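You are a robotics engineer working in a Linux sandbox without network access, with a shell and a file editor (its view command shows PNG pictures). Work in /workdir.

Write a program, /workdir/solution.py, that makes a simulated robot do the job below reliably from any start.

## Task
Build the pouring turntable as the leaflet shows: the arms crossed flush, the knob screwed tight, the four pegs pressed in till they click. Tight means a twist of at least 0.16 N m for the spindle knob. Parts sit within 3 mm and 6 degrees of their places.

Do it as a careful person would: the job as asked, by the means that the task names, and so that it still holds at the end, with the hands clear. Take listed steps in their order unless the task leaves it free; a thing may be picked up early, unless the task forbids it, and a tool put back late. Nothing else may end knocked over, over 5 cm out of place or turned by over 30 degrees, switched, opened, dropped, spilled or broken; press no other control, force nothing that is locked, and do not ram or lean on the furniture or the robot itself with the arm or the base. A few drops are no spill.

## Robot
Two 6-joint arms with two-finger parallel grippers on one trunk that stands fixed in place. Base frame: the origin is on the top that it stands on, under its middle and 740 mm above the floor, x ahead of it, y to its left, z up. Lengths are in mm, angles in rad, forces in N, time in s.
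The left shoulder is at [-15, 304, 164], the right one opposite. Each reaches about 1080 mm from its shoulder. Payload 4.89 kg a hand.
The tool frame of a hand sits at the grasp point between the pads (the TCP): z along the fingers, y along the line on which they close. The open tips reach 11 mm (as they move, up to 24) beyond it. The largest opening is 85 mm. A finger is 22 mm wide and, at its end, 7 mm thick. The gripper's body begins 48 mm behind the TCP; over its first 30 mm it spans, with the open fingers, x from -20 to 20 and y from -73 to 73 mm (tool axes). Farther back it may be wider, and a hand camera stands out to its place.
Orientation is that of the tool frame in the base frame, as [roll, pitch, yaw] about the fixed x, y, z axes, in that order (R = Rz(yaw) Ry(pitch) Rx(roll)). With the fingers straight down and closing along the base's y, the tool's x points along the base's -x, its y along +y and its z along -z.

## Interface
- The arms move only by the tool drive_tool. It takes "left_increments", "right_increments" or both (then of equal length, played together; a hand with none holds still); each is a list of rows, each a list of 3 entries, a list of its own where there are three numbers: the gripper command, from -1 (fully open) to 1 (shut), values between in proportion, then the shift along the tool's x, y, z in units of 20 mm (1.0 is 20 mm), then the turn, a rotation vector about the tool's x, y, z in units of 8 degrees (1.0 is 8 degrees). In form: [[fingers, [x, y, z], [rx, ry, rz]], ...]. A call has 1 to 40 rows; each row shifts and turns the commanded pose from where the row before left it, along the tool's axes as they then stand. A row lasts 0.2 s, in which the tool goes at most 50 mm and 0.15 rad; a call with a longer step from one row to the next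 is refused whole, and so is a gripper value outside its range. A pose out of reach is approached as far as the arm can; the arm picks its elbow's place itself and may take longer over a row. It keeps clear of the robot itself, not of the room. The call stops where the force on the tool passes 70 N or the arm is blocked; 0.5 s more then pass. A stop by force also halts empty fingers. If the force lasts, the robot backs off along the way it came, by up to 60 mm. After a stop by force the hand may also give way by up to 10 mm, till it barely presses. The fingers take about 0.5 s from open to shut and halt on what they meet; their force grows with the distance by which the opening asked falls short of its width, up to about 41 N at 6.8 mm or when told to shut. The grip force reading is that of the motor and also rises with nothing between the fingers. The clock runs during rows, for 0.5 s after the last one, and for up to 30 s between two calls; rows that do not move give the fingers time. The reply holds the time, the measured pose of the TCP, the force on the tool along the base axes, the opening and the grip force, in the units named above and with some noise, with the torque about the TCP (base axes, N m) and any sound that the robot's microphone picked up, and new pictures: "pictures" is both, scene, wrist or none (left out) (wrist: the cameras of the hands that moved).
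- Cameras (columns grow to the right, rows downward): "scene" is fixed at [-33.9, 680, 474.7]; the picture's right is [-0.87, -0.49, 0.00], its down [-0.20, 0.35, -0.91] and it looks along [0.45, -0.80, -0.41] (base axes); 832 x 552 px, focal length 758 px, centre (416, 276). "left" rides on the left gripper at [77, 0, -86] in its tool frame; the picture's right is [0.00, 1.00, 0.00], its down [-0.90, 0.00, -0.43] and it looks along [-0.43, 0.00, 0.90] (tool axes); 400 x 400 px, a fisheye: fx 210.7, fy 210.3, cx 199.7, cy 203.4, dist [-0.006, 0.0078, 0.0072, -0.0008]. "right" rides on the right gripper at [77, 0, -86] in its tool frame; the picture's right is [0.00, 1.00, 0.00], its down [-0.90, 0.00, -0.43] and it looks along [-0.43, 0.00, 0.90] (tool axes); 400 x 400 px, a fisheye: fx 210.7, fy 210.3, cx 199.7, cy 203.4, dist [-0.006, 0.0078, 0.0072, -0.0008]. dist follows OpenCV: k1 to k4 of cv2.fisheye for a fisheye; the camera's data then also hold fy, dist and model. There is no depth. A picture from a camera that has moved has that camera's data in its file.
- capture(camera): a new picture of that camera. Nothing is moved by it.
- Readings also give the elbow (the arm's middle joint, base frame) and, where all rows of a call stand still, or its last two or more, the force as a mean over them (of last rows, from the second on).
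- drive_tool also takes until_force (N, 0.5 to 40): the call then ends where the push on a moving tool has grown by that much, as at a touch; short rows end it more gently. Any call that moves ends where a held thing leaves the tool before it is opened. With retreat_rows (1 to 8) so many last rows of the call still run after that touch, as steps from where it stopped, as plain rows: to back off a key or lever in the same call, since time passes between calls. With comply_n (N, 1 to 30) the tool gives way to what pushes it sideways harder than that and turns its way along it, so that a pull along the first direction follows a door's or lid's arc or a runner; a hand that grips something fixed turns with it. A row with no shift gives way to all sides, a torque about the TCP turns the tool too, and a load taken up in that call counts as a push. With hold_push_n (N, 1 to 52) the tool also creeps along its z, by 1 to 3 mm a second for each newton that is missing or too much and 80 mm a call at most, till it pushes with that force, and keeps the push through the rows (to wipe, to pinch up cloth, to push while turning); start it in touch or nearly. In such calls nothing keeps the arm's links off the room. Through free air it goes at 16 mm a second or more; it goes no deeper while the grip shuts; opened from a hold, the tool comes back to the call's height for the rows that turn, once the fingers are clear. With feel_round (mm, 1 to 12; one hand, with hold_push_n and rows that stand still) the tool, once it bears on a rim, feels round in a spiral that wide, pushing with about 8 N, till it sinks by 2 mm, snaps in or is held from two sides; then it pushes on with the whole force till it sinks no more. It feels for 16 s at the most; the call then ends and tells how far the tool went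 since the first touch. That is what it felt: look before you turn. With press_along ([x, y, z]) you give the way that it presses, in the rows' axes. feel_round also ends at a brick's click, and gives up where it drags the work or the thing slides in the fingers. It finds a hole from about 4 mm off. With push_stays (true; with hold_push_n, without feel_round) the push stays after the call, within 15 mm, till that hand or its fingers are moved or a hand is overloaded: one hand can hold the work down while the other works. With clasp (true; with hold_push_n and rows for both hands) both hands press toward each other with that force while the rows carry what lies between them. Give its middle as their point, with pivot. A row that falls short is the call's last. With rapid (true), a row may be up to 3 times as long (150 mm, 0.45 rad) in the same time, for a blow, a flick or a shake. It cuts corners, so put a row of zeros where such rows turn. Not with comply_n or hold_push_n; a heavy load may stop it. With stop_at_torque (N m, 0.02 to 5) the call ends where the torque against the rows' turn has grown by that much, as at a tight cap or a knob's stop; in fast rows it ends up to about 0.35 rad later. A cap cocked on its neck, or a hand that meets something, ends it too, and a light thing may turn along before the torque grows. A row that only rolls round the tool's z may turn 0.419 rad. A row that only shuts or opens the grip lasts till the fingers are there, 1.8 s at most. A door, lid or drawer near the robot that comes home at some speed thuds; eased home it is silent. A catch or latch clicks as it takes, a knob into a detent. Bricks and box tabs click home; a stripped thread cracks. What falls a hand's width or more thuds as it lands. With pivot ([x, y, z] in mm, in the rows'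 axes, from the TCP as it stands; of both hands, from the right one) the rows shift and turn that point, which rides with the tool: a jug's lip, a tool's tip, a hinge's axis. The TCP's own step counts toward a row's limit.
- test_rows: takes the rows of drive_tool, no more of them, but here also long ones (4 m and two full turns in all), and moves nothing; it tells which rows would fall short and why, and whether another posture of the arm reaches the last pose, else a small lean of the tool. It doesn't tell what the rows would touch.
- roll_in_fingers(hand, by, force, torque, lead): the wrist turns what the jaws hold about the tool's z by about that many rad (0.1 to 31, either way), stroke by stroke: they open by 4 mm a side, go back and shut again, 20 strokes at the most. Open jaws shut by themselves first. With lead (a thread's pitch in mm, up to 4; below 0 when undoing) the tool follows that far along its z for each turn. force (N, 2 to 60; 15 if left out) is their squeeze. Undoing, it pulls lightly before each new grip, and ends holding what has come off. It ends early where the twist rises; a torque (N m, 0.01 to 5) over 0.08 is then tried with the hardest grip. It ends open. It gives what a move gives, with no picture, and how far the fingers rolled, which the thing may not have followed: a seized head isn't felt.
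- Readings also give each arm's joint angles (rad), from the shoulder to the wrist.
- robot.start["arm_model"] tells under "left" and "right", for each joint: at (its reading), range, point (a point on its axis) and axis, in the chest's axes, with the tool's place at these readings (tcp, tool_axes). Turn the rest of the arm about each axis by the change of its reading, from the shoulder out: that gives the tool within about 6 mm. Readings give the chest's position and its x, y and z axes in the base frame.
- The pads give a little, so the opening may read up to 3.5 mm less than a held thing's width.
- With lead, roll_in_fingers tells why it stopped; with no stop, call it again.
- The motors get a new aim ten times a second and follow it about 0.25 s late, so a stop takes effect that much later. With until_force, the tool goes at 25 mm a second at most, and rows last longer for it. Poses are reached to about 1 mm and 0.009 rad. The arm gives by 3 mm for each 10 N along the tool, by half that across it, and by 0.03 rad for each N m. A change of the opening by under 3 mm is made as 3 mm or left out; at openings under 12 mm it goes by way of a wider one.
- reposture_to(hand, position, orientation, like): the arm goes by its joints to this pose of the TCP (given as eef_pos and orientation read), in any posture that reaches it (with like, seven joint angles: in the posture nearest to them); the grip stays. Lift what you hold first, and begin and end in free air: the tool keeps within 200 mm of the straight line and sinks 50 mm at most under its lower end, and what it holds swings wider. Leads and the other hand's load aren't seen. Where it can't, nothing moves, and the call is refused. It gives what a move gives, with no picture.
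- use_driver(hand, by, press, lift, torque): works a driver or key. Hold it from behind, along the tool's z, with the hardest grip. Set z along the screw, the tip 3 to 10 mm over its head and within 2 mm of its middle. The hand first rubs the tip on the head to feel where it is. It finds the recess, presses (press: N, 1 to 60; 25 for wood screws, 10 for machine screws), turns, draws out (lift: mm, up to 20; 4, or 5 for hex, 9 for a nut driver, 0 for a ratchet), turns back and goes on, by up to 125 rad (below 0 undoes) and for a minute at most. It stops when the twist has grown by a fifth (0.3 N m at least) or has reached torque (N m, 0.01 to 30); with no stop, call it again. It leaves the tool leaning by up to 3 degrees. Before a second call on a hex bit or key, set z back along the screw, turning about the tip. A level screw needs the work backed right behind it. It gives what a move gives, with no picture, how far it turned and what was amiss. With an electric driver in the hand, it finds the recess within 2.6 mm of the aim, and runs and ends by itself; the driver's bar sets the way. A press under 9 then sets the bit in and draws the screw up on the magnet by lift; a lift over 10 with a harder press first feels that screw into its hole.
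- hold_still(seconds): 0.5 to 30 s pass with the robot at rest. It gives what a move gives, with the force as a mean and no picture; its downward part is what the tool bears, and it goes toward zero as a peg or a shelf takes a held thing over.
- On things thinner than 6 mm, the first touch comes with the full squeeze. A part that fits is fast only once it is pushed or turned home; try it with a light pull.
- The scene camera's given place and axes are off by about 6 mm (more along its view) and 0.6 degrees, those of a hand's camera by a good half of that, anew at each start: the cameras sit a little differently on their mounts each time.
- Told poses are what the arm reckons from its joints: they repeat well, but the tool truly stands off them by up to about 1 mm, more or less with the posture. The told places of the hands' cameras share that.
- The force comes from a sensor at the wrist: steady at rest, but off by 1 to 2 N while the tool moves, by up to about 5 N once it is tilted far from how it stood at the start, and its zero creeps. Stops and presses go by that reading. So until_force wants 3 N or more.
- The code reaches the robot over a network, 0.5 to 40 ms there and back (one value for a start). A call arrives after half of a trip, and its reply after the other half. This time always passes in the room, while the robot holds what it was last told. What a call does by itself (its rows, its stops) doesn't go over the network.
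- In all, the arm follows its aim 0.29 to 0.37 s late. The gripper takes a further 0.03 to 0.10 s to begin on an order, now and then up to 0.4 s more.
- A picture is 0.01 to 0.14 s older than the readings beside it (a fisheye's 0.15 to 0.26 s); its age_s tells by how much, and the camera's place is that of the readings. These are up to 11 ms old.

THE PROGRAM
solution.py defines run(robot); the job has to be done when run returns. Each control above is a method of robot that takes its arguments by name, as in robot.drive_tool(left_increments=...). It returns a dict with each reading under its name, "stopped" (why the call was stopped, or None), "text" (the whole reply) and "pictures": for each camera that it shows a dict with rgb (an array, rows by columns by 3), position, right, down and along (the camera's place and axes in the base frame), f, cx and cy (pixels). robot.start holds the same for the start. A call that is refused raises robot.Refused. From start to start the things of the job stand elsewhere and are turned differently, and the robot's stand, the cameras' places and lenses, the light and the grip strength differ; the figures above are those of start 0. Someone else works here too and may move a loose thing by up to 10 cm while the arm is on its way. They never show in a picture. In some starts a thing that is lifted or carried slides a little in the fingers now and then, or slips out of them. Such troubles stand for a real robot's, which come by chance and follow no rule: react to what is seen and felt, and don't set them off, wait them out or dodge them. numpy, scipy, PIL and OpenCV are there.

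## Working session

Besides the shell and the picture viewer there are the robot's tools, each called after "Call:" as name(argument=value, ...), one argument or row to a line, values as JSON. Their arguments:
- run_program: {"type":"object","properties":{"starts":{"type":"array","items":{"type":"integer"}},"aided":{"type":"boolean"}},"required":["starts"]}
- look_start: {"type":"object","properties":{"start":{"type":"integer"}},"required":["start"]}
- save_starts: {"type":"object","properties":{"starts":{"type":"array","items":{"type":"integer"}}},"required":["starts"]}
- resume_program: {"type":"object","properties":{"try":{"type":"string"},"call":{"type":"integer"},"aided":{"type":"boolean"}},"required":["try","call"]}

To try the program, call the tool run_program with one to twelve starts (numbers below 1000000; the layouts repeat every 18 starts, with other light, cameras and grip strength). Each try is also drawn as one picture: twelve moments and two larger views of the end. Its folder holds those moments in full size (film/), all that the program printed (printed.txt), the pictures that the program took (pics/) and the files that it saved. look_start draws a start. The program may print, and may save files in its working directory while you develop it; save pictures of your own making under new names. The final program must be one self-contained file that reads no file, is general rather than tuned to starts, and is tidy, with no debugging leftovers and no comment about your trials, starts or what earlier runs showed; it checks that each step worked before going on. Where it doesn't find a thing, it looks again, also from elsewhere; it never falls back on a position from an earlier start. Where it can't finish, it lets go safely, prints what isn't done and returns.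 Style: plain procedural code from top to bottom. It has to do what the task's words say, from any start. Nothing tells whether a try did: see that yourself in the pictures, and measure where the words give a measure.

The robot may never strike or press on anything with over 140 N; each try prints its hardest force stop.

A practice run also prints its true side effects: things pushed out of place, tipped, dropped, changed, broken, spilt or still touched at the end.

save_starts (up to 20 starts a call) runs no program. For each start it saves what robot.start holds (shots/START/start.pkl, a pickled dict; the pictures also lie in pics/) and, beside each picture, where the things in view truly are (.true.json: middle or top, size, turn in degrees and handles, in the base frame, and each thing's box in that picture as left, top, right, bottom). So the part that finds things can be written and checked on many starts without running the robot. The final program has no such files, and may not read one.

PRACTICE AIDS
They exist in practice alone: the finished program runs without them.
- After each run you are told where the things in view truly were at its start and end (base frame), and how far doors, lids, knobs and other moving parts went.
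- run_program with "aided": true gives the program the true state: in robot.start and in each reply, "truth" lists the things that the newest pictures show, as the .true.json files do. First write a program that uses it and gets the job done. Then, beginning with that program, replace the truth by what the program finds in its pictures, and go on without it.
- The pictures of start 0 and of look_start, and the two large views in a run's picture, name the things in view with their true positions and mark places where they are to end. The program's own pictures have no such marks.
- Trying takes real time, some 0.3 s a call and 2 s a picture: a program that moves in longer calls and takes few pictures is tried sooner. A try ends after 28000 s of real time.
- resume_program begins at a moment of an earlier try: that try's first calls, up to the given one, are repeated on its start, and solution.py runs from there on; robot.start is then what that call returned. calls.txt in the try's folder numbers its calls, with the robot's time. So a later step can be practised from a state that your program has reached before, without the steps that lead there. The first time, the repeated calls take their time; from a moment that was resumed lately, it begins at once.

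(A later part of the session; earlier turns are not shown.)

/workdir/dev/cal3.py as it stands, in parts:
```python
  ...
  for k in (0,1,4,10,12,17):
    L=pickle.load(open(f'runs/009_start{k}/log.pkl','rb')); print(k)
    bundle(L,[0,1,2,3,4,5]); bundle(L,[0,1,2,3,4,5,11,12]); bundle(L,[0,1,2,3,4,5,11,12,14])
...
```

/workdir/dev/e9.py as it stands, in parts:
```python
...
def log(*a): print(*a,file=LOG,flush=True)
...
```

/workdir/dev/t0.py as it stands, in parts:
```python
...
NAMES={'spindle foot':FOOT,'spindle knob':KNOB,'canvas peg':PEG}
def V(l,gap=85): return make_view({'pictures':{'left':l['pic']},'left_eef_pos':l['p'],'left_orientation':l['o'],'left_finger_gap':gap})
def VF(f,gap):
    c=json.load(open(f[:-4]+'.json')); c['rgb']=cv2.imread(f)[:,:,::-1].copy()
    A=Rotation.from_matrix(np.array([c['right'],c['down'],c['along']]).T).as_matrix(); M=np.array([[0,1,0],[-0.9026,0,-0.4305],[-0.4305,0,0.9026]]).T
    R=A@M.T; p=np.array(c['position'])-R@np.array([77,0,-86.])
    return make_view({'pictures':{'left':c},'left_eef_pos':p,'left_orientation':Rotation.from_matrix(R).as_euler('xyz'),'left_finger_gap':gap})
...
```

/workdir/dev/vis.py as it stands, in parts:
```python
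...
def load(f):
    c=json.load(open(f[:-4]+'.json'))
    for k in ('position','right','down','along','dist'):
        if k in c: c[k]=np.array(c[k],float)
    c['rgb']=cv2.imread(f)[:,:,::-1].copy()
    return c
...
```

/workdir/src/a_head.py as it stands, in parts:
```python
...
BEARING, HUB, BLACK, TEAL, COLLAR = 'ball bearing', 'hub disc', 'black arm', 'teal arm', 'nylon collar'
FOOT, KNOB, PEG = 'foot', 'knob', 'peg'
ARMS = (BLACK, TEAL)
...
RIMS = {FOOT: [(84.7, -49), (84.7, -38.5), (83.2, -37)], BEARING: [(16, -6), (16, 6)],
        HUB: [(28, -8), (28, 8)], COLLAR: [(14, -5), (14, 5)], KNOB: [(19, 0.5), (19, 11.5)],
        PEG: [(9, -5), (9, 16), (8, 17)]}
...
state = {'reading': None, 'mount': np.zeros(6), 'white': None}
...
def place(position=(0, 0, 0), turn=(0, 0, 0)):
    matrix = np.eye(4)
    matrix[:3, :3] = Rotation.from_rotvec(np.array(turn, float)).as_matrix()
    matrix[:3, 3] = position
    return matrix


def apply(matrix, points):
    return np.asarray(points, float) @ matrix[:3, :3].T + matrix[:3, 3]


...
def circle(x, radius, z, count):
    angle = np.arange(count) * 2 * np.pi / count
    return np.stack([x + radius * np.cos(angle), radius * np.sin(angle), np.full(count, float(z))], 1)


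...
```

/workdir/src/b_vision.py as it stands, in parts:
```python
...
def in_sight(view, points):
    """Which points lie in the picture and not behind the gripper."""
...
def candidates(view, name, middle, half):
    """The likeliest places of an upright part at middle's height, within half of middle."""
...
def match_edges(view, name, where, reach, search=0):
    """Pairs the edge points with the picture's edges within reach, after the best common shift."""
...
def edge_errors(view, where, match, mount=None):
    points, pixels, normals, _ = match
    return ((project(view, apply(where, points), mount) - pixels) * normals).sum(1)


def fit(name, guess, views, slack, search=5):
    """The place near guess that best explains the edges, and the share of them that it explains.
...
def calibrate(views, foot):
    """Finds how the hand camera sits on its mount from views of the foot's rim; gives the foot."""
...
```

View /tmp/m.png

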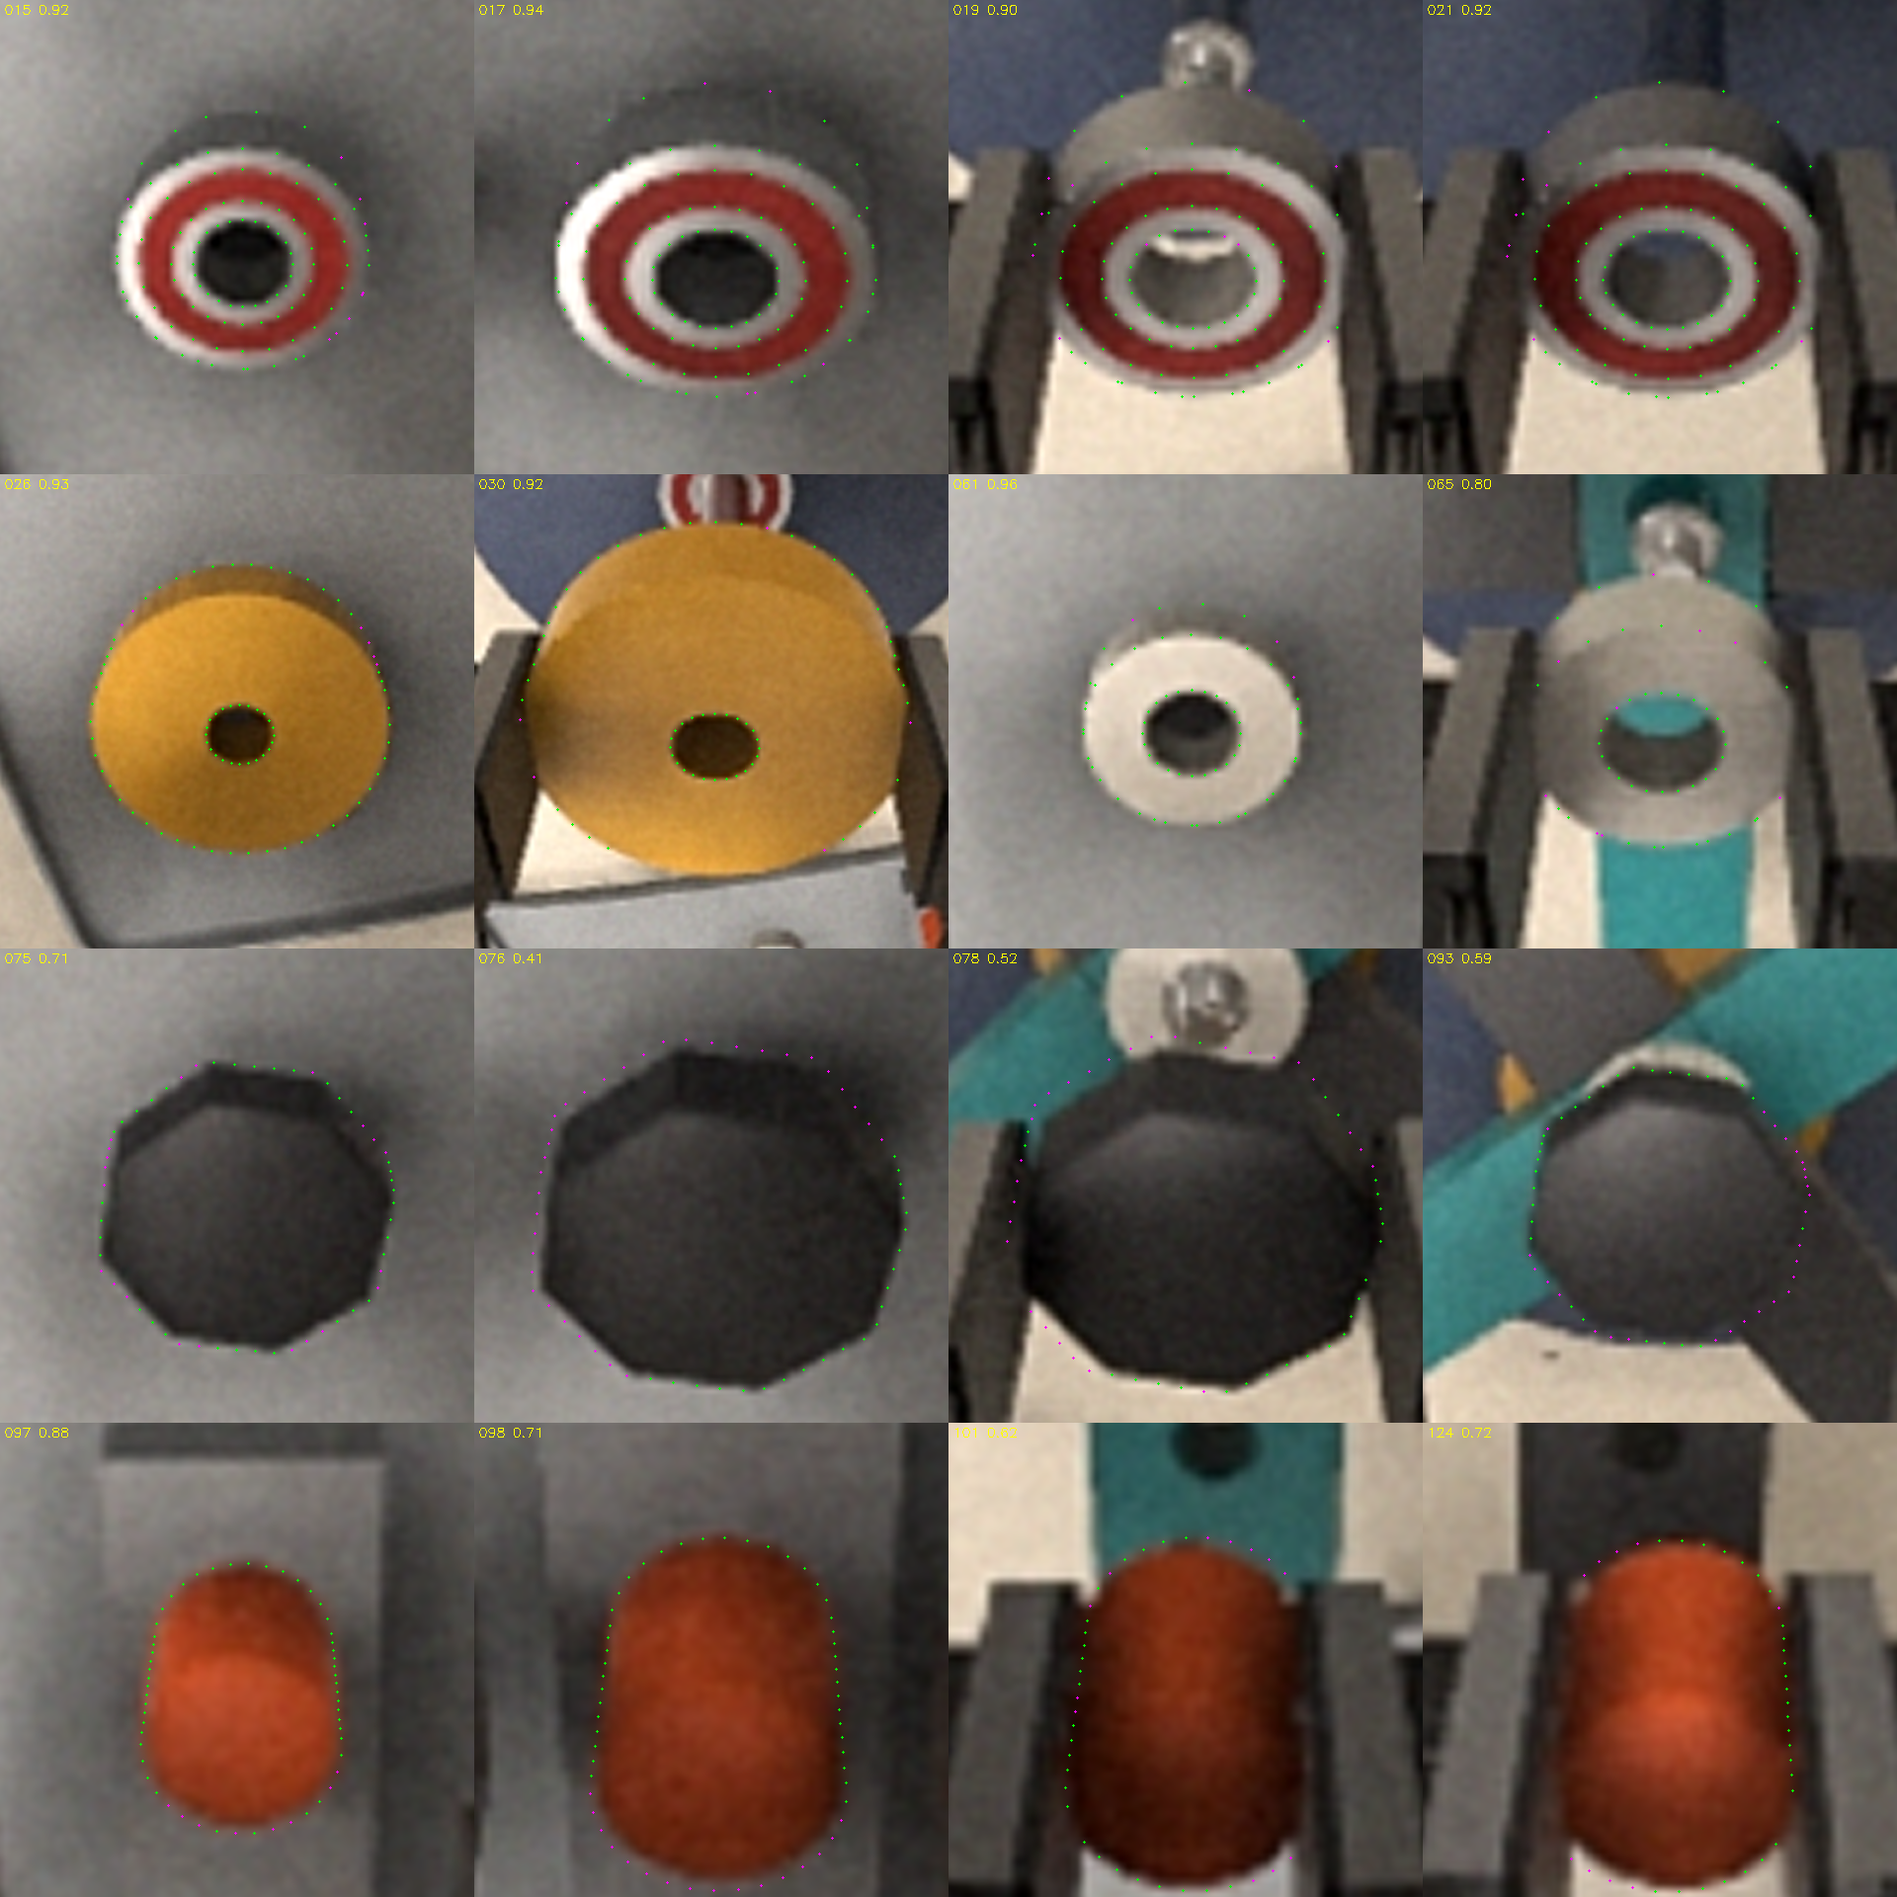

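```bash
cd /workdir; cat > /tmp/a.py <<'E'
exec(open('/workdir/dev/t0.py').read())
from scipy.optimize import minimize
inst={PEG:[],KNOB:[]}
for k in (0,1,4,10,12,17):
    L=pickle.load(open(f'runs/009_start{k}/log.pkl','rb')); state['white']=None; state['mount']=np.zeros(6)
    vs=[V(l) for l in L]
    c=candidates(vs[0],FOOT,[300,0,12],220); foot,err=calibrate(vs[1:10],place([*c[0][:2,3],49]))
    for t in L[18]['truth']:
        n=NAMES.get(t['name'])
        if n in inst:
            g=place([*t['centre'][:2],24 if n==PEG else 16.5],(0,0,np.radians(t['yaw']))); 
            u=[v for v in vs[19:] if in_sight(v,apply(g,circle(0,25,0,8))).all()]
            if len(u)>1: inst[n].append((state['mount'].copy(),fit(n,g,u,[3,3,0,0,0,0])[0],u))
P='runs/006_start6/pics/%03d_left.png'; Q='runs/007_start6/pics/%03d_left.png'; R='runs/008_start6/pics/%03d_left.png'
v=VF(P%1,85); foot,e=calibrate([VF(P%i,85) for i in (4,5,6,8,9,11,12)],place((284,13,49)))
for n,g,u in [(PEG,place((373,-188,24)),[VF(R%97,36),VF(R%98,36),VF(P%61,52),VF(P%62,52)]),(PEG,place((384,-237,24)),[VF(R%120,36),VF(R%121,36),VF(Q%75,60),VF(P%62,52)]),(KNOB,place((336,-319,16.5),(0,0,np.radians(103))),[VF(Q%75,60),VF(Q%76,60),VF(R%121,36)])]:
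    for _ in range(3): inst[n].append((state['mount'].copy(),g,u))
def cost(n,rims):
    RIMS[n]=rims; tot=[]
    for m,g,u in inst[n]:
        state['mount']=m; w,q=fit(n,g,u,[3,3,0,0,0,0.05*(n==KNOB)],0)
        e=np.concatenate([np.where(mm[3],np.minimum(abs(edge_errors(v,w,mm)),0.8),0.8) for v in u for mm in [match_edges(v,n,w,1.5)]]); tot.append(e.mean())
    return np.mean(tot)
print(len(inst[PEG]),len(inst[KNOB])); inst[PEG]=inst[PEG][:-6:2]+inst[PEG][-6:]
f=lambda x:[(x[0],x[1]),(x[0],17-x[2]),(x[0]-0.3*x[2],17-0.3*x[2]+x[3]),(x[0]-x[2],17+x[3])]
r=minimize(lambda x:cost(PEG,f(x)),[9,-5.5,2,0],method='Nelder-Mead',options=dict(initial_simplex=np.array([9,-5.5,2,0])+np.vstack([np.zeros(4),np.diag([-.2,-.6,1,-.5])]),maxfev=60)); print(r.x,r.fun)
f=lambda x:[(x[0],x[1]),(x[0],x[2])]
r=minimize(lambda x:cost(KNOB,f(x)),[18.7,1.5,11],method='Nelder-Mead',options=dict(initial_simplex=np.array([18.7,1.5,11])+np.vstack([np.zeros(3),np.diag([-.3,1,-1])]),maxfev=50)); print(r.x,r.fun)
E
time python3 /tmp/a.py
```

```text
24 9
[ 8.82 -6.65  3.21 -0.88] 0.2107814447780211
[18.76 -1.47  9.09] 0.20839870377971287
real	0m24.614s
user	0m24.358s
sys	0m0.383s
```

```bash
cd /workdir; cat > /tmp/a.py <<'E'
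exec(open('/workdir/dev/t0.py').read())
for rims in ([(84.7, -49), (84.7, -38.5), (83.2, -37)],[(84.85, -49), (84.85, -38), (83.8, -37)],[(84.85,-49),(84.85,-37.5),(83.8,-36.5)]):
  RIMS[FOOT]=rims; print(rims)
  for k in (0,1,4,10,12,17):
    L=pickle.load(open(f'runs/009_start{k}/log.pkl','rb')); state['white']=None; state['mount']=np.zeros(6)
    vs=[V(l) for l in L]
    c=candidates(vs[0],FOOT,[300,0,12],220); foot,err=calibrate(vs[1:10],place([*c[0][:2,3],49])); out=[]
    for t in L[18]['truth']+L[10]['truth']:
        n=t['name']
        if n in (HUB,BEARING,COLLAR,TEAL,BLACK):
            g=place(t['centre'],(0,0,np.radians(t['yaw'])))
            u=[v for v in (vs[10:18] if n in ARMS else vs[18:]) if in_sight(v,apply(g,circle(0,25,0,8))).all()]
            if len(u)>1: w,q=fit(n,g,u,[3,3,5,0,0,0.03*(n in ARMS)]); out.append(f'{n[:4]} {w[2,3]-g[2,3]:.2f} q{q:.2f}')
    print(k,round(err,3),state['mount'][:3],np.degrees(state['mount'][3:]),out)
E
time python3 /tmp/a.py
```

```text
[(84.7, -49), (84.7, -38.5), (83.2, -37)]
0 0.115 [-2.29  1.2   5.69] [-0.46 -0.08 -0.02] ['ball -1.23 q0.96', 'hub  -0.51 q0.93', 'nylo -0.97 q0.93', 'blac -1.18 q0.93', 'teal -1.03 q0.90', 'ball -1.23 q0.96', 'hub  -0.51 q0.93', 'nylo -0.97 q0.93', 'blac -1.18 q0.93', 'teal -1.03 q0.90']
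1 0.111 [ 2.43 -1.94 -4.13] [-0.27  0.19  0.  ] ['ball -0.88 q0.91', 'hub  -1.11 q0.87', 'nylo -0.80 q0.87', 'blac -1.29 q0.93', 'teal -1.43 q0.82', 'ball -0.88 q0.91', 'hub  -1.11 q0.87', 'nylo -0.80 q0.87', 'blac -1.29 q0.93', 'teal -1.43 q0.82']
4 0.094 [ 2.27 -1.14 -0.6 ] [-0.57  0.05  0.35] ['ball -0.90 q0.96', 'hub  -0.94 q0.93', 'nylo -0.87 q0.93', 'blac -1.15 q0.93', 'teal -1.18 q0.92', 'ball -0.90 q0.96', 'hub  -0.94 q0.93', 'nylo -0.87 q0.93', 'blac -1.15 q0.93', 'teal -1.18 q0.92']
10 0.109 [-1.99  0.93 -5.29] [-0.   -0.01  0.22] ['ball -1.24 q0.95', 'hub  -1.82 q0.90', 'nylo -1.43 q0.93', 'blac -0.97 q0.87', 'teal -0.90 q0.90', 'ball -1.24 q0.95', 'hub  -1.82 q0.90', 'nylo -1.43 q0.93', 'blac -0.97 q0.87', 'teal -0.90 q0.90']
12 0.125 [-1.45 -3.03 -0.03] [-0.37 -0.02  0.11] ['ball -1.32 q0.83', 'hub  -2.08 q0.74', 'nylo -1.03 q0.78', 'blac -1.99 q0.93', 'teal -1.56 q0.91', 'ball -1.32 q0.83', 'hub  -2.08 q0.74', 'nylo -1.03 q0.78', 'blac -1.99 q0.93', 'teal -1.56 q0.91']
17 0.113 [ 1.65 -2.67 -0.83] [-0.38  0.19  0.02] ['ball -1.38 q0.90', 'hub  -0.58 q0.86', 'nylo -1.43 q0.91', 'blac -1.50 q0.88', 'teal -1.19 q0.85', 'ball -1.38 q0.90', 'hub  -0.58 q0.86', 'nylo -1.43 q0.91', 'blac -1.50 q0.88', 'teal -1.19 q0.85']
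[(84.85, -49), (84.85, -38), (83.8, -37)]
0 0.119 [-2.31  1.43  4.85] [-0.46 -0.08 -0.03] ['ball -0.39 q0.95', 'hub  0.33 q0.92', 'nylo -0.13 q0.93', 'blac -0.50 q0.93', 'teal -0.35 q0.92', 'ball -0.39 q0.95', 'hub  0.33 q0.92', 'nylo -0.13 q0.93', 'blac -0.50 q0.93', 'teal -0.35 q0.92']
1 0.102 [ 2.47 -1.71 -4.98] [-0.27  0.18 -0.01] ['ball -0.03 q0.92', 'hub  -0.26 q0.88', 'nylo 0.04 q0.87', 'blac -0.53 q0.93', 'teal -0.70 q0.82', 'ball -0.03 q0.92', 'hub  -0.26 q0.88', 'nylo 0.04 q0.87', 'blac -0.53 q0.93', 'teal -0.70 q0.82']
4 0.104 [ 2.29 -0.93 -1.44] [-0.58  0.04  0.35] ['ball -0.05 q0.96', 'hub  -0.09 q0.93', 'nylo -0.03 q0.93', 'blac -0.49 q0.92', 'teal -0.47 q0.92', 'ball -0.05 q0.96', 'hub  -0.09 q0.93', 'nylo -0.03 q0.93', 'blac -0.49 q0.92', 'teal -0.47 q0.92']
10 0.361 [ 0.31 13.   -3.2 ] [ 2.39 -0.53  0.24] ['ball 1.99 q0.70', 'hub  -0.92 q0.50', 'nylo 1.11 q0.55', 'blac 0.01 q0.45', 'teal 2.11 q0.45', 'ball 1.99 q0.70', 'hub  -0.92 q0.50', 'nylo 1.11 q0.55', 'blac 0.01 q0.45', 'teal 2.11 q0.45']
12 0.124 [-1.46 -2.78 -0.88] [-0.37 -0.02  0.1 ] ['ball -0.48 q0.83', 'hub  -1.24 q0.73', 'nylo -0.19 q0.77', 'blac -1.32 q0.93', 'teal -0.93 q0.91', 'ball -0.48 q0.83', 'hub  -1.24 q0.73', 'nylo -0.19 q0.77', 'blac -1.32 q0.93', 'teal -0.93 q0.91']
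17 0.115 [ 1.64 -2.45 -1.68] [-0.39  0.19  0.01] ['ball -0.53 q0.90', 'hub  0.26 q0.86', 'nylo -0.58 q0.92', 'blac -0.80 q0.89', 'teal -0.52 q0.86', 'ball -0.53 q0.90', 'hub  0.26 q0.86', 'nylo -0.58 q0.92', 'blac -0.80 q0.89', 'teal -0.52 q0.86']
[(84.85, -49), (84.85, -37.5), (83.8, -36.5)]
0 0.124 [-2.33  1.71  4.41] [-0.45 -0.08 -0.04] ['ball 0.13 q0.96', 'hub  0.81 q0.92', 'nylo 0.37 q0.93', 'blac -0.03 q0.93', 'teal 0.09 q0.93', 'ball 0.13 q0.96', 'hub  0.81 q0.92', 'nylo 0.37 q0.93', 'blac -0.03 q0.93', 'teal 0.09 q0.93']
1 0.103 [ 2.47 -1.42 -5.43] [-0.25  0.18 -0.03] ['ball 0.49 q0.91', 'hub  0.24 q0.88', 'nylo 0.57 q0.87', 'blac -0.03 q0.92', 'teal -0.24 q0.83', 'ball 0.49 q0.91', 'hub  0.24 q0.88', 'nylo 0.57 q0.87', 'blac -0.03 q0.92', 'teal -0.24 q0.83']
4 0.108 [ 2.3  -0.67 -1.9 ] [-0.57  0.04  0.34] ['ball 0.48 q0.96', 'hub  0.41 q0.93', 'nylo 0.48 q0.93', 'blac -0.03 q0.93', 'teal -0.03 q0.93', 'ball 0.48 q0.96', 'hub  0.41 q0.93', 'nylo 0.48 q0.93', 'blac -0.03 q0.93', 'teal -0.03 q0.93']
10 0.377 [-0.85 15.18 -2.69] [ 2.77 -0.23  0.02] ['ball 0.91 q0.58', 'hub  -1.06 q0.47', 'nylo 1.15 q0.67', 'blac 2.01 q0.42', 'teal 2.69 q0.40', 'ball 0.91 q0.58', 'hub  -1.06 q0.47', 'nylo 1.15 q0.67', 'blac 2.01 q0.42', 'teal 2.69 q0.40']
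12 0.123 [-1.48 -2.49 -1.34] [-0.35 -0.01  0.08] ['ball 0.03 q0.83', 'hub  -0.72 q0.74', 'nylo 0.34 q0.77', 'blac -0.83 q0.93', 'teal -0.50 q0.91', 'ball 0.03 q0.83', 'hub  -0.72 q0.74', 'nylo 0.34 q0.77', 'blac -0.83 q0.93', 'teal -0.50 q0.91']
17 0.124 [ 1.63 -2.18 -2.13] [-0.37  0.19 -0.  ] ['ball -0.01 q0.90', 'hub  0.75 q0.86', 'nylo -0.07 q0.92', 'blac -0.34 q0.89', 'teal -0.08 q0.87', 'ball -0.01 q0.90', 'hub  0.75 q0.86', 'nylo -0.07 q0.92', 'blac -0.34 q0.89', 'teal -0.08 q0.87']
real	0m13.297s
user	0m13.179s
sys	0m0.280s
```

```bash
cd /workdir; cat src/a_head.py; cat src/b_vision.py
```

```text
"""Builds the pouring turntable with the left arm, guided by that hand's camera.

A place is a 4 x 4 matrix in the base frame, in mm. A part's own frame lies at the middle of its
bounding box, with z up as the part sits in the finished turntable and x along an arm.
"""
import cv2
import numpy as np
from scipy.optimize import least_squares
from scipy.spatial.transform import Rotation

BEARING, HUB, BLACK, TEAL, COLLAR = 'ball bearing', 'hub disc', 'black arm', 'teal arm', 'nylon collar'
FOOT, KNOB, PEG = 'foot', 'knob', 'peg'
ARMS = (BLACK, TEAL)

# The kit. Sizes are along x, y, z; a seat is the height of a part's middle in the turntable.
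SIZE = {FOOT: (170, 170, 98), BEARING: (32, 32, 12), HUB: (56, 56, 16), BLACK: (260, 26, 16),
        TEAL: (260, 26, 16), COLLAR: (28, 28, 10), KNOB: (38, 38, 25), PEG: (18, 18, 34)}
SEAT = {BEARING: 40, HUB: 54, BLACK: 70, TEAL: 70, COLLAR: 83, KNOB: 101, PEG: 84}
SPINDLE_TOP = 98
ARM_TOP = 78
PEG_CIRCLE = 112
TRAY_FLOOR = 4
RACK_TOP = 18

# Round bodies as (radius, z) of their rims, and the circles on a part's top as (x, radius).
RIMS = {FOOT: [(84.7, -49), (84.7, -38.5), (83.2, -37)], BEARING: [(16, -6), (16, 6)],
        HUB: [(28, -8), (28, 8)], COLLAR: [(14, -5), (14, 5)], KNOB: [(19, 0.5), (19, 11.5)],
        PEG: [(9, -5), (9, 16), (8, 17)]}
CIRCLES = {BEARING: [(0, 16), (0, 13.2), (0, 9), (0, 6.3)], HUB: [(0, 6.3)], COLLAR: [(0, 14), (0, 6.3)],
           BLACK: [(-PEG_CIRCLE, 4.15), (PEG_CIRCLE, 4.15)],
           TEAL: [(-PEG_CIRCLE, 4.15), (0, 6.3), (PEG_CIRCLE, 4.15)]}

state = {'reading': None, 'mount': np.zeros(6), 'white': None}


# ---------------------------------------------------------------- geometry

def place(position=(0, 0, 0), turn=(0, 0, 0)):
    matrix = np.eye(4)
    matrix[:3, :3] = Rotation.from_rotvec(np.array(turn, float)).as_matrix()
    matrix[:3, 3] = position
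    return matrix


def apply(matrix, points):
    return np.asarray(points, float) @ matrix[:3, :3].T + matrix[:3, 3]


def inverse(matrix):
    return np.linalg.inv(matrix)


def shifted(matrix, shift):
    return place(shift) @ matrix


def heading(matrix):
    return np.arctan2(matrix[1, 0], matrix[0, 0])


def tilt(matrix):
    return np.arccos(np.clip(matrix[2, 2], -1, 1))


def circle(x, radius, z, count):
    angle = np.arange(count) * 2 * np.pi / count
    return np.stack([x + radius * np.cos(angle), radius * np.sin(angle), np.full(count, float(z))], 1)


def tool_place(reading, hand='left'):
    matrix = place(reading[hand + '_eef_pos'])
    matrix[:3, :3] = Rotation.from_euler('xyz', reading[hand + '_orientation']).as_matrix()
    return matrix


# ---------------------------------------------------------------- pictures

def make_view(reading):
    """What is needed of a reply's hand picture: its camera, the tool, colours and gradients."""
    picture = reading['pictures']['left']
    told = place(picture['position'])
    axes = np.array([picture['right'], picture['down'], picture['along']], float).T
    told[:3, :3] = Rotation.from_matrix(axes).as_matrix()
    rgb = cv2.GaussianBlur(np.asarray(picture['rgb'], np.float32), (0, 0), 0.6)
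    if state['white'] is None:
        pixels = rgb[20:230, 60:340].reshape(-1, 3)
        state['white'] = np.median(pixels[pixels.sum(1) >= np.median(pixels.sum(1))], 0)
    slopes = [cv2.Scharr(rgb, -1, dx, 1 - dx, scale=1 / 32) for dx in (1, 0)]
    return {'told': told, 'lens': picture, 'rgb': rgb, 'slopes': slopes, 'tool': tool_place(reading),
            'gap': reading['left_finger_gap']}


def camera_place(view, mount=None):
    mount = state['mount'] if mount is None else mount
    return view['told'] @ place(mount[:3], mount[3:])


def project(view, points, mount=None):
    local = apply(inverse(camera_place(view, mount)), points)
    lens = view['lens']
    off_axis = np.hypot(local[..., 0], local[..., 1]) + 1e-9
    angle = np.arctan2(off_axis, local[..., 2])
    bent = angle * (1 + sum(k * angle ** (2 * i + 2) for i, k in enumerate(lens['dist'])))
    return local[..., :2] * (bent / off_axis)[..., None] * [lens['f'], lens['fy']] + [lens['cx'], lens['cy']]


def in_sight(view, points):
    """Which points lie in the picture and not behind the gripper."""
    pixels = project(view, points)
    inside = (np.abs(pixels - 200).max(-1) < 195) & (np.linalg.norm(pixels - 200, axis=-1) < 212)
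    to_tool = inverse(view['tool'])
    eye, local = apply(to_tool, camera_place(view)[:3, 3]), apply(to_tool, points)
    run = np.maximum(eye[0] - local[..., 0], 1e-6)
    for face in (12, 0, -12):
        share = (eye[0] - face) / run
        y, z = (eye[i] + share * (local[..., i] - eye[i]) for i in (1, 2))
        finger = (np.abs(y) > view['gap'] / 2 - 1.5) & (np.abs(y) < view['gap'] / 2 + 45 - z)
        inside &= ~((share < 1.02) & (z < finger_reach(view['gap']) + 2) & (finger | (z < -25)))
    return inside


def finger_reach(opening):
    """How far the fingertips stand out beyond the TCP."""
    return np.interp(opening, [20, 40, 56, 70, 85], [24, 22.5, 20, 16.5, 11.5])


def sample(image, pixels):
    flat = pixels.reshape(-1, pixels.shape[-2], 2).astype(np.float32)
    return cv2.remap(image, flat, None, cv2.INTER_CUBIC).reshape(*pixels.shape[:-1], 3)


def likeness(name, rgb):
    """How much a colour, taken against the table's, is that of the part: 0 to 1."""
    logs = np.log(np.maximum(rgb, 4) / state['white'])
    red, blue, light = logs[..., 0] - logs[..., 1], logs[..., 2] - logs[..., 1], logs.mean(-1)

    def ramp(value, none, full):
        return np.clip((value - none) / (full - none), 0, 1)

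    grey = ramp(np.hypot(red + 0.03, blue - 0.05), 0.3, 0.18)
    if name == FOOT:
        return ramp(blue, 0.12, 0.2) * ramp(light, -0.25, -0.5) * ramp(red, -0.5, -0.3)
    if name == TEAL:
        return ramp(red, -0.25, -0.45) * ramp(blue, 0.35, 0.22)
    if name == HUB:
        return ramp(blue, -0.25, -0.45) * ramp(red, 0.6, 0.45) * ramp(red, 0, 0.1)
    if name == PEG:
        return ramp(red, 0.35, 0.55) * ramp(blue, -0.1, -0.25)
    if name == BEARING:
        return ramp(red, 0.08, 0.3) * ramp(blue + 0.3 * red, -0.15, -0.02)
    if name == COLLAR:
        return grey * ramp(light, -1.0, 0.2)
    return grey * ramp(light, -0.4, -1.2)


def top_view(view, name, middle, half, step):
    """The part's likeness over a level square about middle, and that square's points."""
    ticks = np.arange(-half, half + step / 2, step)
    points = np.stack(np.broadcast_arrays(ticks[None, :], ticks[:, None], 0.0), -1) + middle
    seen = in_sight(view, points)
    return likeness(name, sample(view['rgb'], project(view, points))) * seen, seen, points


def candidates(view, name, middle, half):
    """The likeliest places of an upright part at middle's height, within half of middle."""
    length, width, _ = SIZE[name]
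    step = 3 if width > 60 or name in ARMS else 1.5
    border = int((length / 2 + 12) / step)
    image, seen, points = top_view(view, name, middle, half + border * step, step)
    image, seen = image.astype(np.float32), seen.astype(np.float32)
    y, x = np.mgrid[-border:border + 1, -border:border + 1] * step
    yaws = np.radians(np.arange(-90, 90, 3)) if name in ARMS else [0.0]
    scores = []
    for yaw in yaws:
        along, across = x * np.cos(yaw) + y * np.sin(yaw), y * np.cos(yaw) - x * np.sin(yaw)
        if name in ARMS:
            outside = np.maximum(np.abs(along) - length / 2, np.abs(across) - width / 2)
        else:
            outside = np.hypot(x, y) - width / 2
        body = (outside < -1) & ((np.hypot(x, y) > 7) | (name not in (BEARING, COLLAR)))
        zones = [body, (outside > 3) & (outside < 11)]
        if name == COLLAR:
            zones[1] = zones[1] + 12.0 * (np.hypot(x, y) < 4.5)
        means = []
        for zone in zones:
            kernel = (zone / zone.sum()).astype(np.float32)
            means.append(cv2.filter2D(image, -1, kernel) / np.maximum(cv2.filter2D(seen, -1, kernel), 0.6))
        scores.append((means[0] - means[1])[border:-border, border:-border])
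    best, which = np.max(scores, 0), np.argmax(scores, 0)
    peaks = np.argwhere((best >= cv2.dilate(best, np.ones((9, 9)))) & (best > 0.08))
    peaks = sorted(map(tuple, peaks), key=lambda peak: -best[peak])[:6]
    return [place(points[border:, border:][peak], (0, 0, yaws[which[peak]])) for peak in peaks]


# ---------------------------------------------------------------- fitting a part's edges

def edge_points(name, eye):
    """Points on the edges that show from eye, and the edges' directions, in the part's frame."""
    half = np.array(SIZE[name]) / 2
    if name in ARMS:
        corners = np.array([(x, y, z) for x in (-1, 1) for y in (-1, 1) for z in (-1, 1)]) * half
    else:
        corners = np.vstack([circle(0, radius, z, 8 if name == KNOB else 72) for radius, z in RIMS[name]])
    look = corners.mean(0) - eye
    side = np.linalg.svd(look[None])[2][1:]
    flat = (corners - eye) @ side.T / ((corners - eye) @ look)[:, None]
    loop = corners[cv2.convexHull((flat * 1e5).astype(np.float32), returnPoints=False).ravel()]
    steps = np.roll(loop, -1, 0) - loop
    ends = np.cumsum(np.linalg.norm(steps, axis=1))
    count = 120 if half[0] > 60 else 56
    stations = (np.arange(count) + 0.5) * ends[-1] / count
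    index = np.searchsorted(ends, stations)
    directions = [steps[index] / np.linalg.norm(steps[index], axis=1)[:, None]]
    points = [loop[index] + steps[index] - directions[0] * (ends[index] - stations)[:, None]]
    if name in (BEARING, COLLAR):
        points, directions = [points[0][::3]], [directions[0][::3]]
    for x, radius in CIRCLES.get(name, []) if abs(eye[2]) > half[2] + 0.2 * np.hypot(*eye[:2]) else []:
        points.append(circle(x, radius, np.sign(eye[2]) * half[2], 24))
        directions.append(np.cross([0, 0, 1], circle(0, 1, 0, 24)))
    return np.vstack(points), np.vstack(directions)


def visible_edges(view, name, where):
    """The edge points in sight, their pixels and the edges' normals in the picture."""
    points, directions = edge_points(name, apply(inverse(where), camera_place(view)[:3, 3]))
    keep = in_sight(view, apply(where, points))
    points, directions = points[keep], directions[keep]
    pixels = project(view, apply(where, points))
    along = project(view, apply(where, points + 0.1 * directions)) - pixels
    return points, pixels, along[:, ::-1] * [1, -1] / (np.linalg.norm(along, axis=1)[:, None] + 1e-9)


def edge_strength(view, pixels, normals):
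    """The colour's slope across the edges, less that along them, at rows of pixels for each."""
    right, down = (sample(slope, pixels) for slope in view['slopes'])
    x, y = normals[:, None, :1], normals[:, None, 1:]
    return np.linalg.norm(right * x + down * y, axis=-1), np.linalg.norm(right * y - down * x, axis=-1)


def match_edges(view, name, where, reach, search=0):
    """Pairs the edge points with the picture's edges within reach, after the best common shift."""
    points, pixels, normals = visible_edges(view, name, where)
    if len(points) < 12:
        return points[:0], pixels[:0], normals[:0], np.zeros(0, bool)
    if search:
        shifts = np.mgrid[-search:search + 1, -search:search + 1].reshape(2, -1).T
        across, along = edge_strength(view, pixels[:, None] + shifts, normals)
        score = (np.maximum(across - along, 0) / (across + 8)).mean(0)
        pixels = pixels + shifts[np.argmax(score - 0.002 * np.linalg.norm(shifts, axis=1))]
    offsets = np.arange(-reach - 0.25, reach + 0.3, 0.25)
    across, along = edge_strength(view, pixels[:, None] + offsets[:, None] * normals[:, None], normals)
    peak = (across[:, 1:-1] >= across[:, :-2]) & (across[:, 1:-1] > across[:, 2:])
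    merit = peak * across[:, 1:-1] / (across[:, 1:-1] + 8) * np.exp(-0.3 * (offsets[1:-1] / reach) ** 2)
    rows, best = np.arange(len(points)), merit.argmax(1) + 1
    before, top, after = (across[rows, best + i] for i in (-1, 0, 1))
    offset = offsets[best] + 0.125 * np.clip((before - after) / (before - 2 * top + after - 1e-9), -1, 1)
    clear = peak[rows, best - 1] & (top > 3) & (top > 1.3 * along[rows, best])
    return points, pixels + offset[:, None] * normals, normals, clear


def edge_errors(view, where, match, mount=None):
    points, pixels, normals, _ = match
    return ((project(view, apply(where, points), mount) - pixels) * normals).sum(1)


def fit(name, guess, views, slack, search=5):
    """The place near guess that best explains the edges, and the share of them that it explains.

    slack tells how far the place may shift along and turn about its own axes.
    """
    slack, change, where = np.array(slack, float), np.zeros(6), guess
    free = slack > 0

    def moved(values):
        change[free] = values * slack[free]
        return guess @ place(change[:3], change[3:])

    def errors(values):
        found = np.concatenate([edge_errors(view, moved(values), match)[match[3]]
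                                for view, match in zip(views, matches)])
        softened = np.sign(found) * scale * np.sqrt(np.log1p((found / scale) ** 2))
        return np.concatenate([softened / (0.08 * np.sqrt(len(found))), values])

    values = np.zeros(free.sum())
    for reach, scale, shift in ((2.5, 1.5, search), (2.0, 0.6, 0), (1.25, 0.35, 0)):
        matches = [match_edges(view, name, where, reach, shift) for view in views]
        if sum(match[3].sum() for match in matches) < 12:
            return guess, 0.0
        values = least_squares(errors, values, diff_step=None, max_nfev=25, xtol=1e-4, ftol=1e-4).x
        where = moved(values)
    good = [match[3] & (np.abs(edge_errors(view, where, match)) < 0.8) for view, match in zip(views, matches)]
    return where, float(np.concatenate(good).mean())


def coloured(view, name, where):
    """The mean likeness over the part's upper face."""
    length, width, height = SIZE[name]
    if name in ARMS:
        points = np.linspace([-100, 0, height / 2], [100, 0, height / 2], 20)
    else:
        radius, z = RIMS[name][-1]
        points = circle(0, 0.7 * radius, z, 20)
    points = apply(where, points)
    points = points[in_sight(view, points)]
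    return float(likeness(name, sample(view['rgb'], project(view, points))).mean()) if len(points) > 3 else 0.0


def calibrate(views, foot):
    """Finds how the hand camera sits on its mount from views of the foot's rim; gives the foot."""
    scale = np.array([3, 3, 5, 0.01, 0.01, 0.01, 10, 10])

    def errors(values):
        mount, where = values[:6] * scale[:6], shifted(foot, [*values[6:] * scale[6:], 0])
        found = [edge_errors(view, where, match, mount)[match[3]] for view, match in zip(views, matches)]
        return np.concatenate(found + [0.3 * values])

    values, where = np.zeros(8), foot
    for reach, search in ((3, 10), (2.5, 0), (1.5, 0)):
        matches = [match_edges(view, FOOT, where, reach, search) for view in views]
        result = least_squares(errors, values, loss='soft_l1', f_scale=0.3)
        values = result.x
        state['mount'], where = values[:6] * scale[:6], shifted(foot, [*values[6:] * scale[6:], 0])
    return where, float(np.median(np.abs(result.fun)))
```

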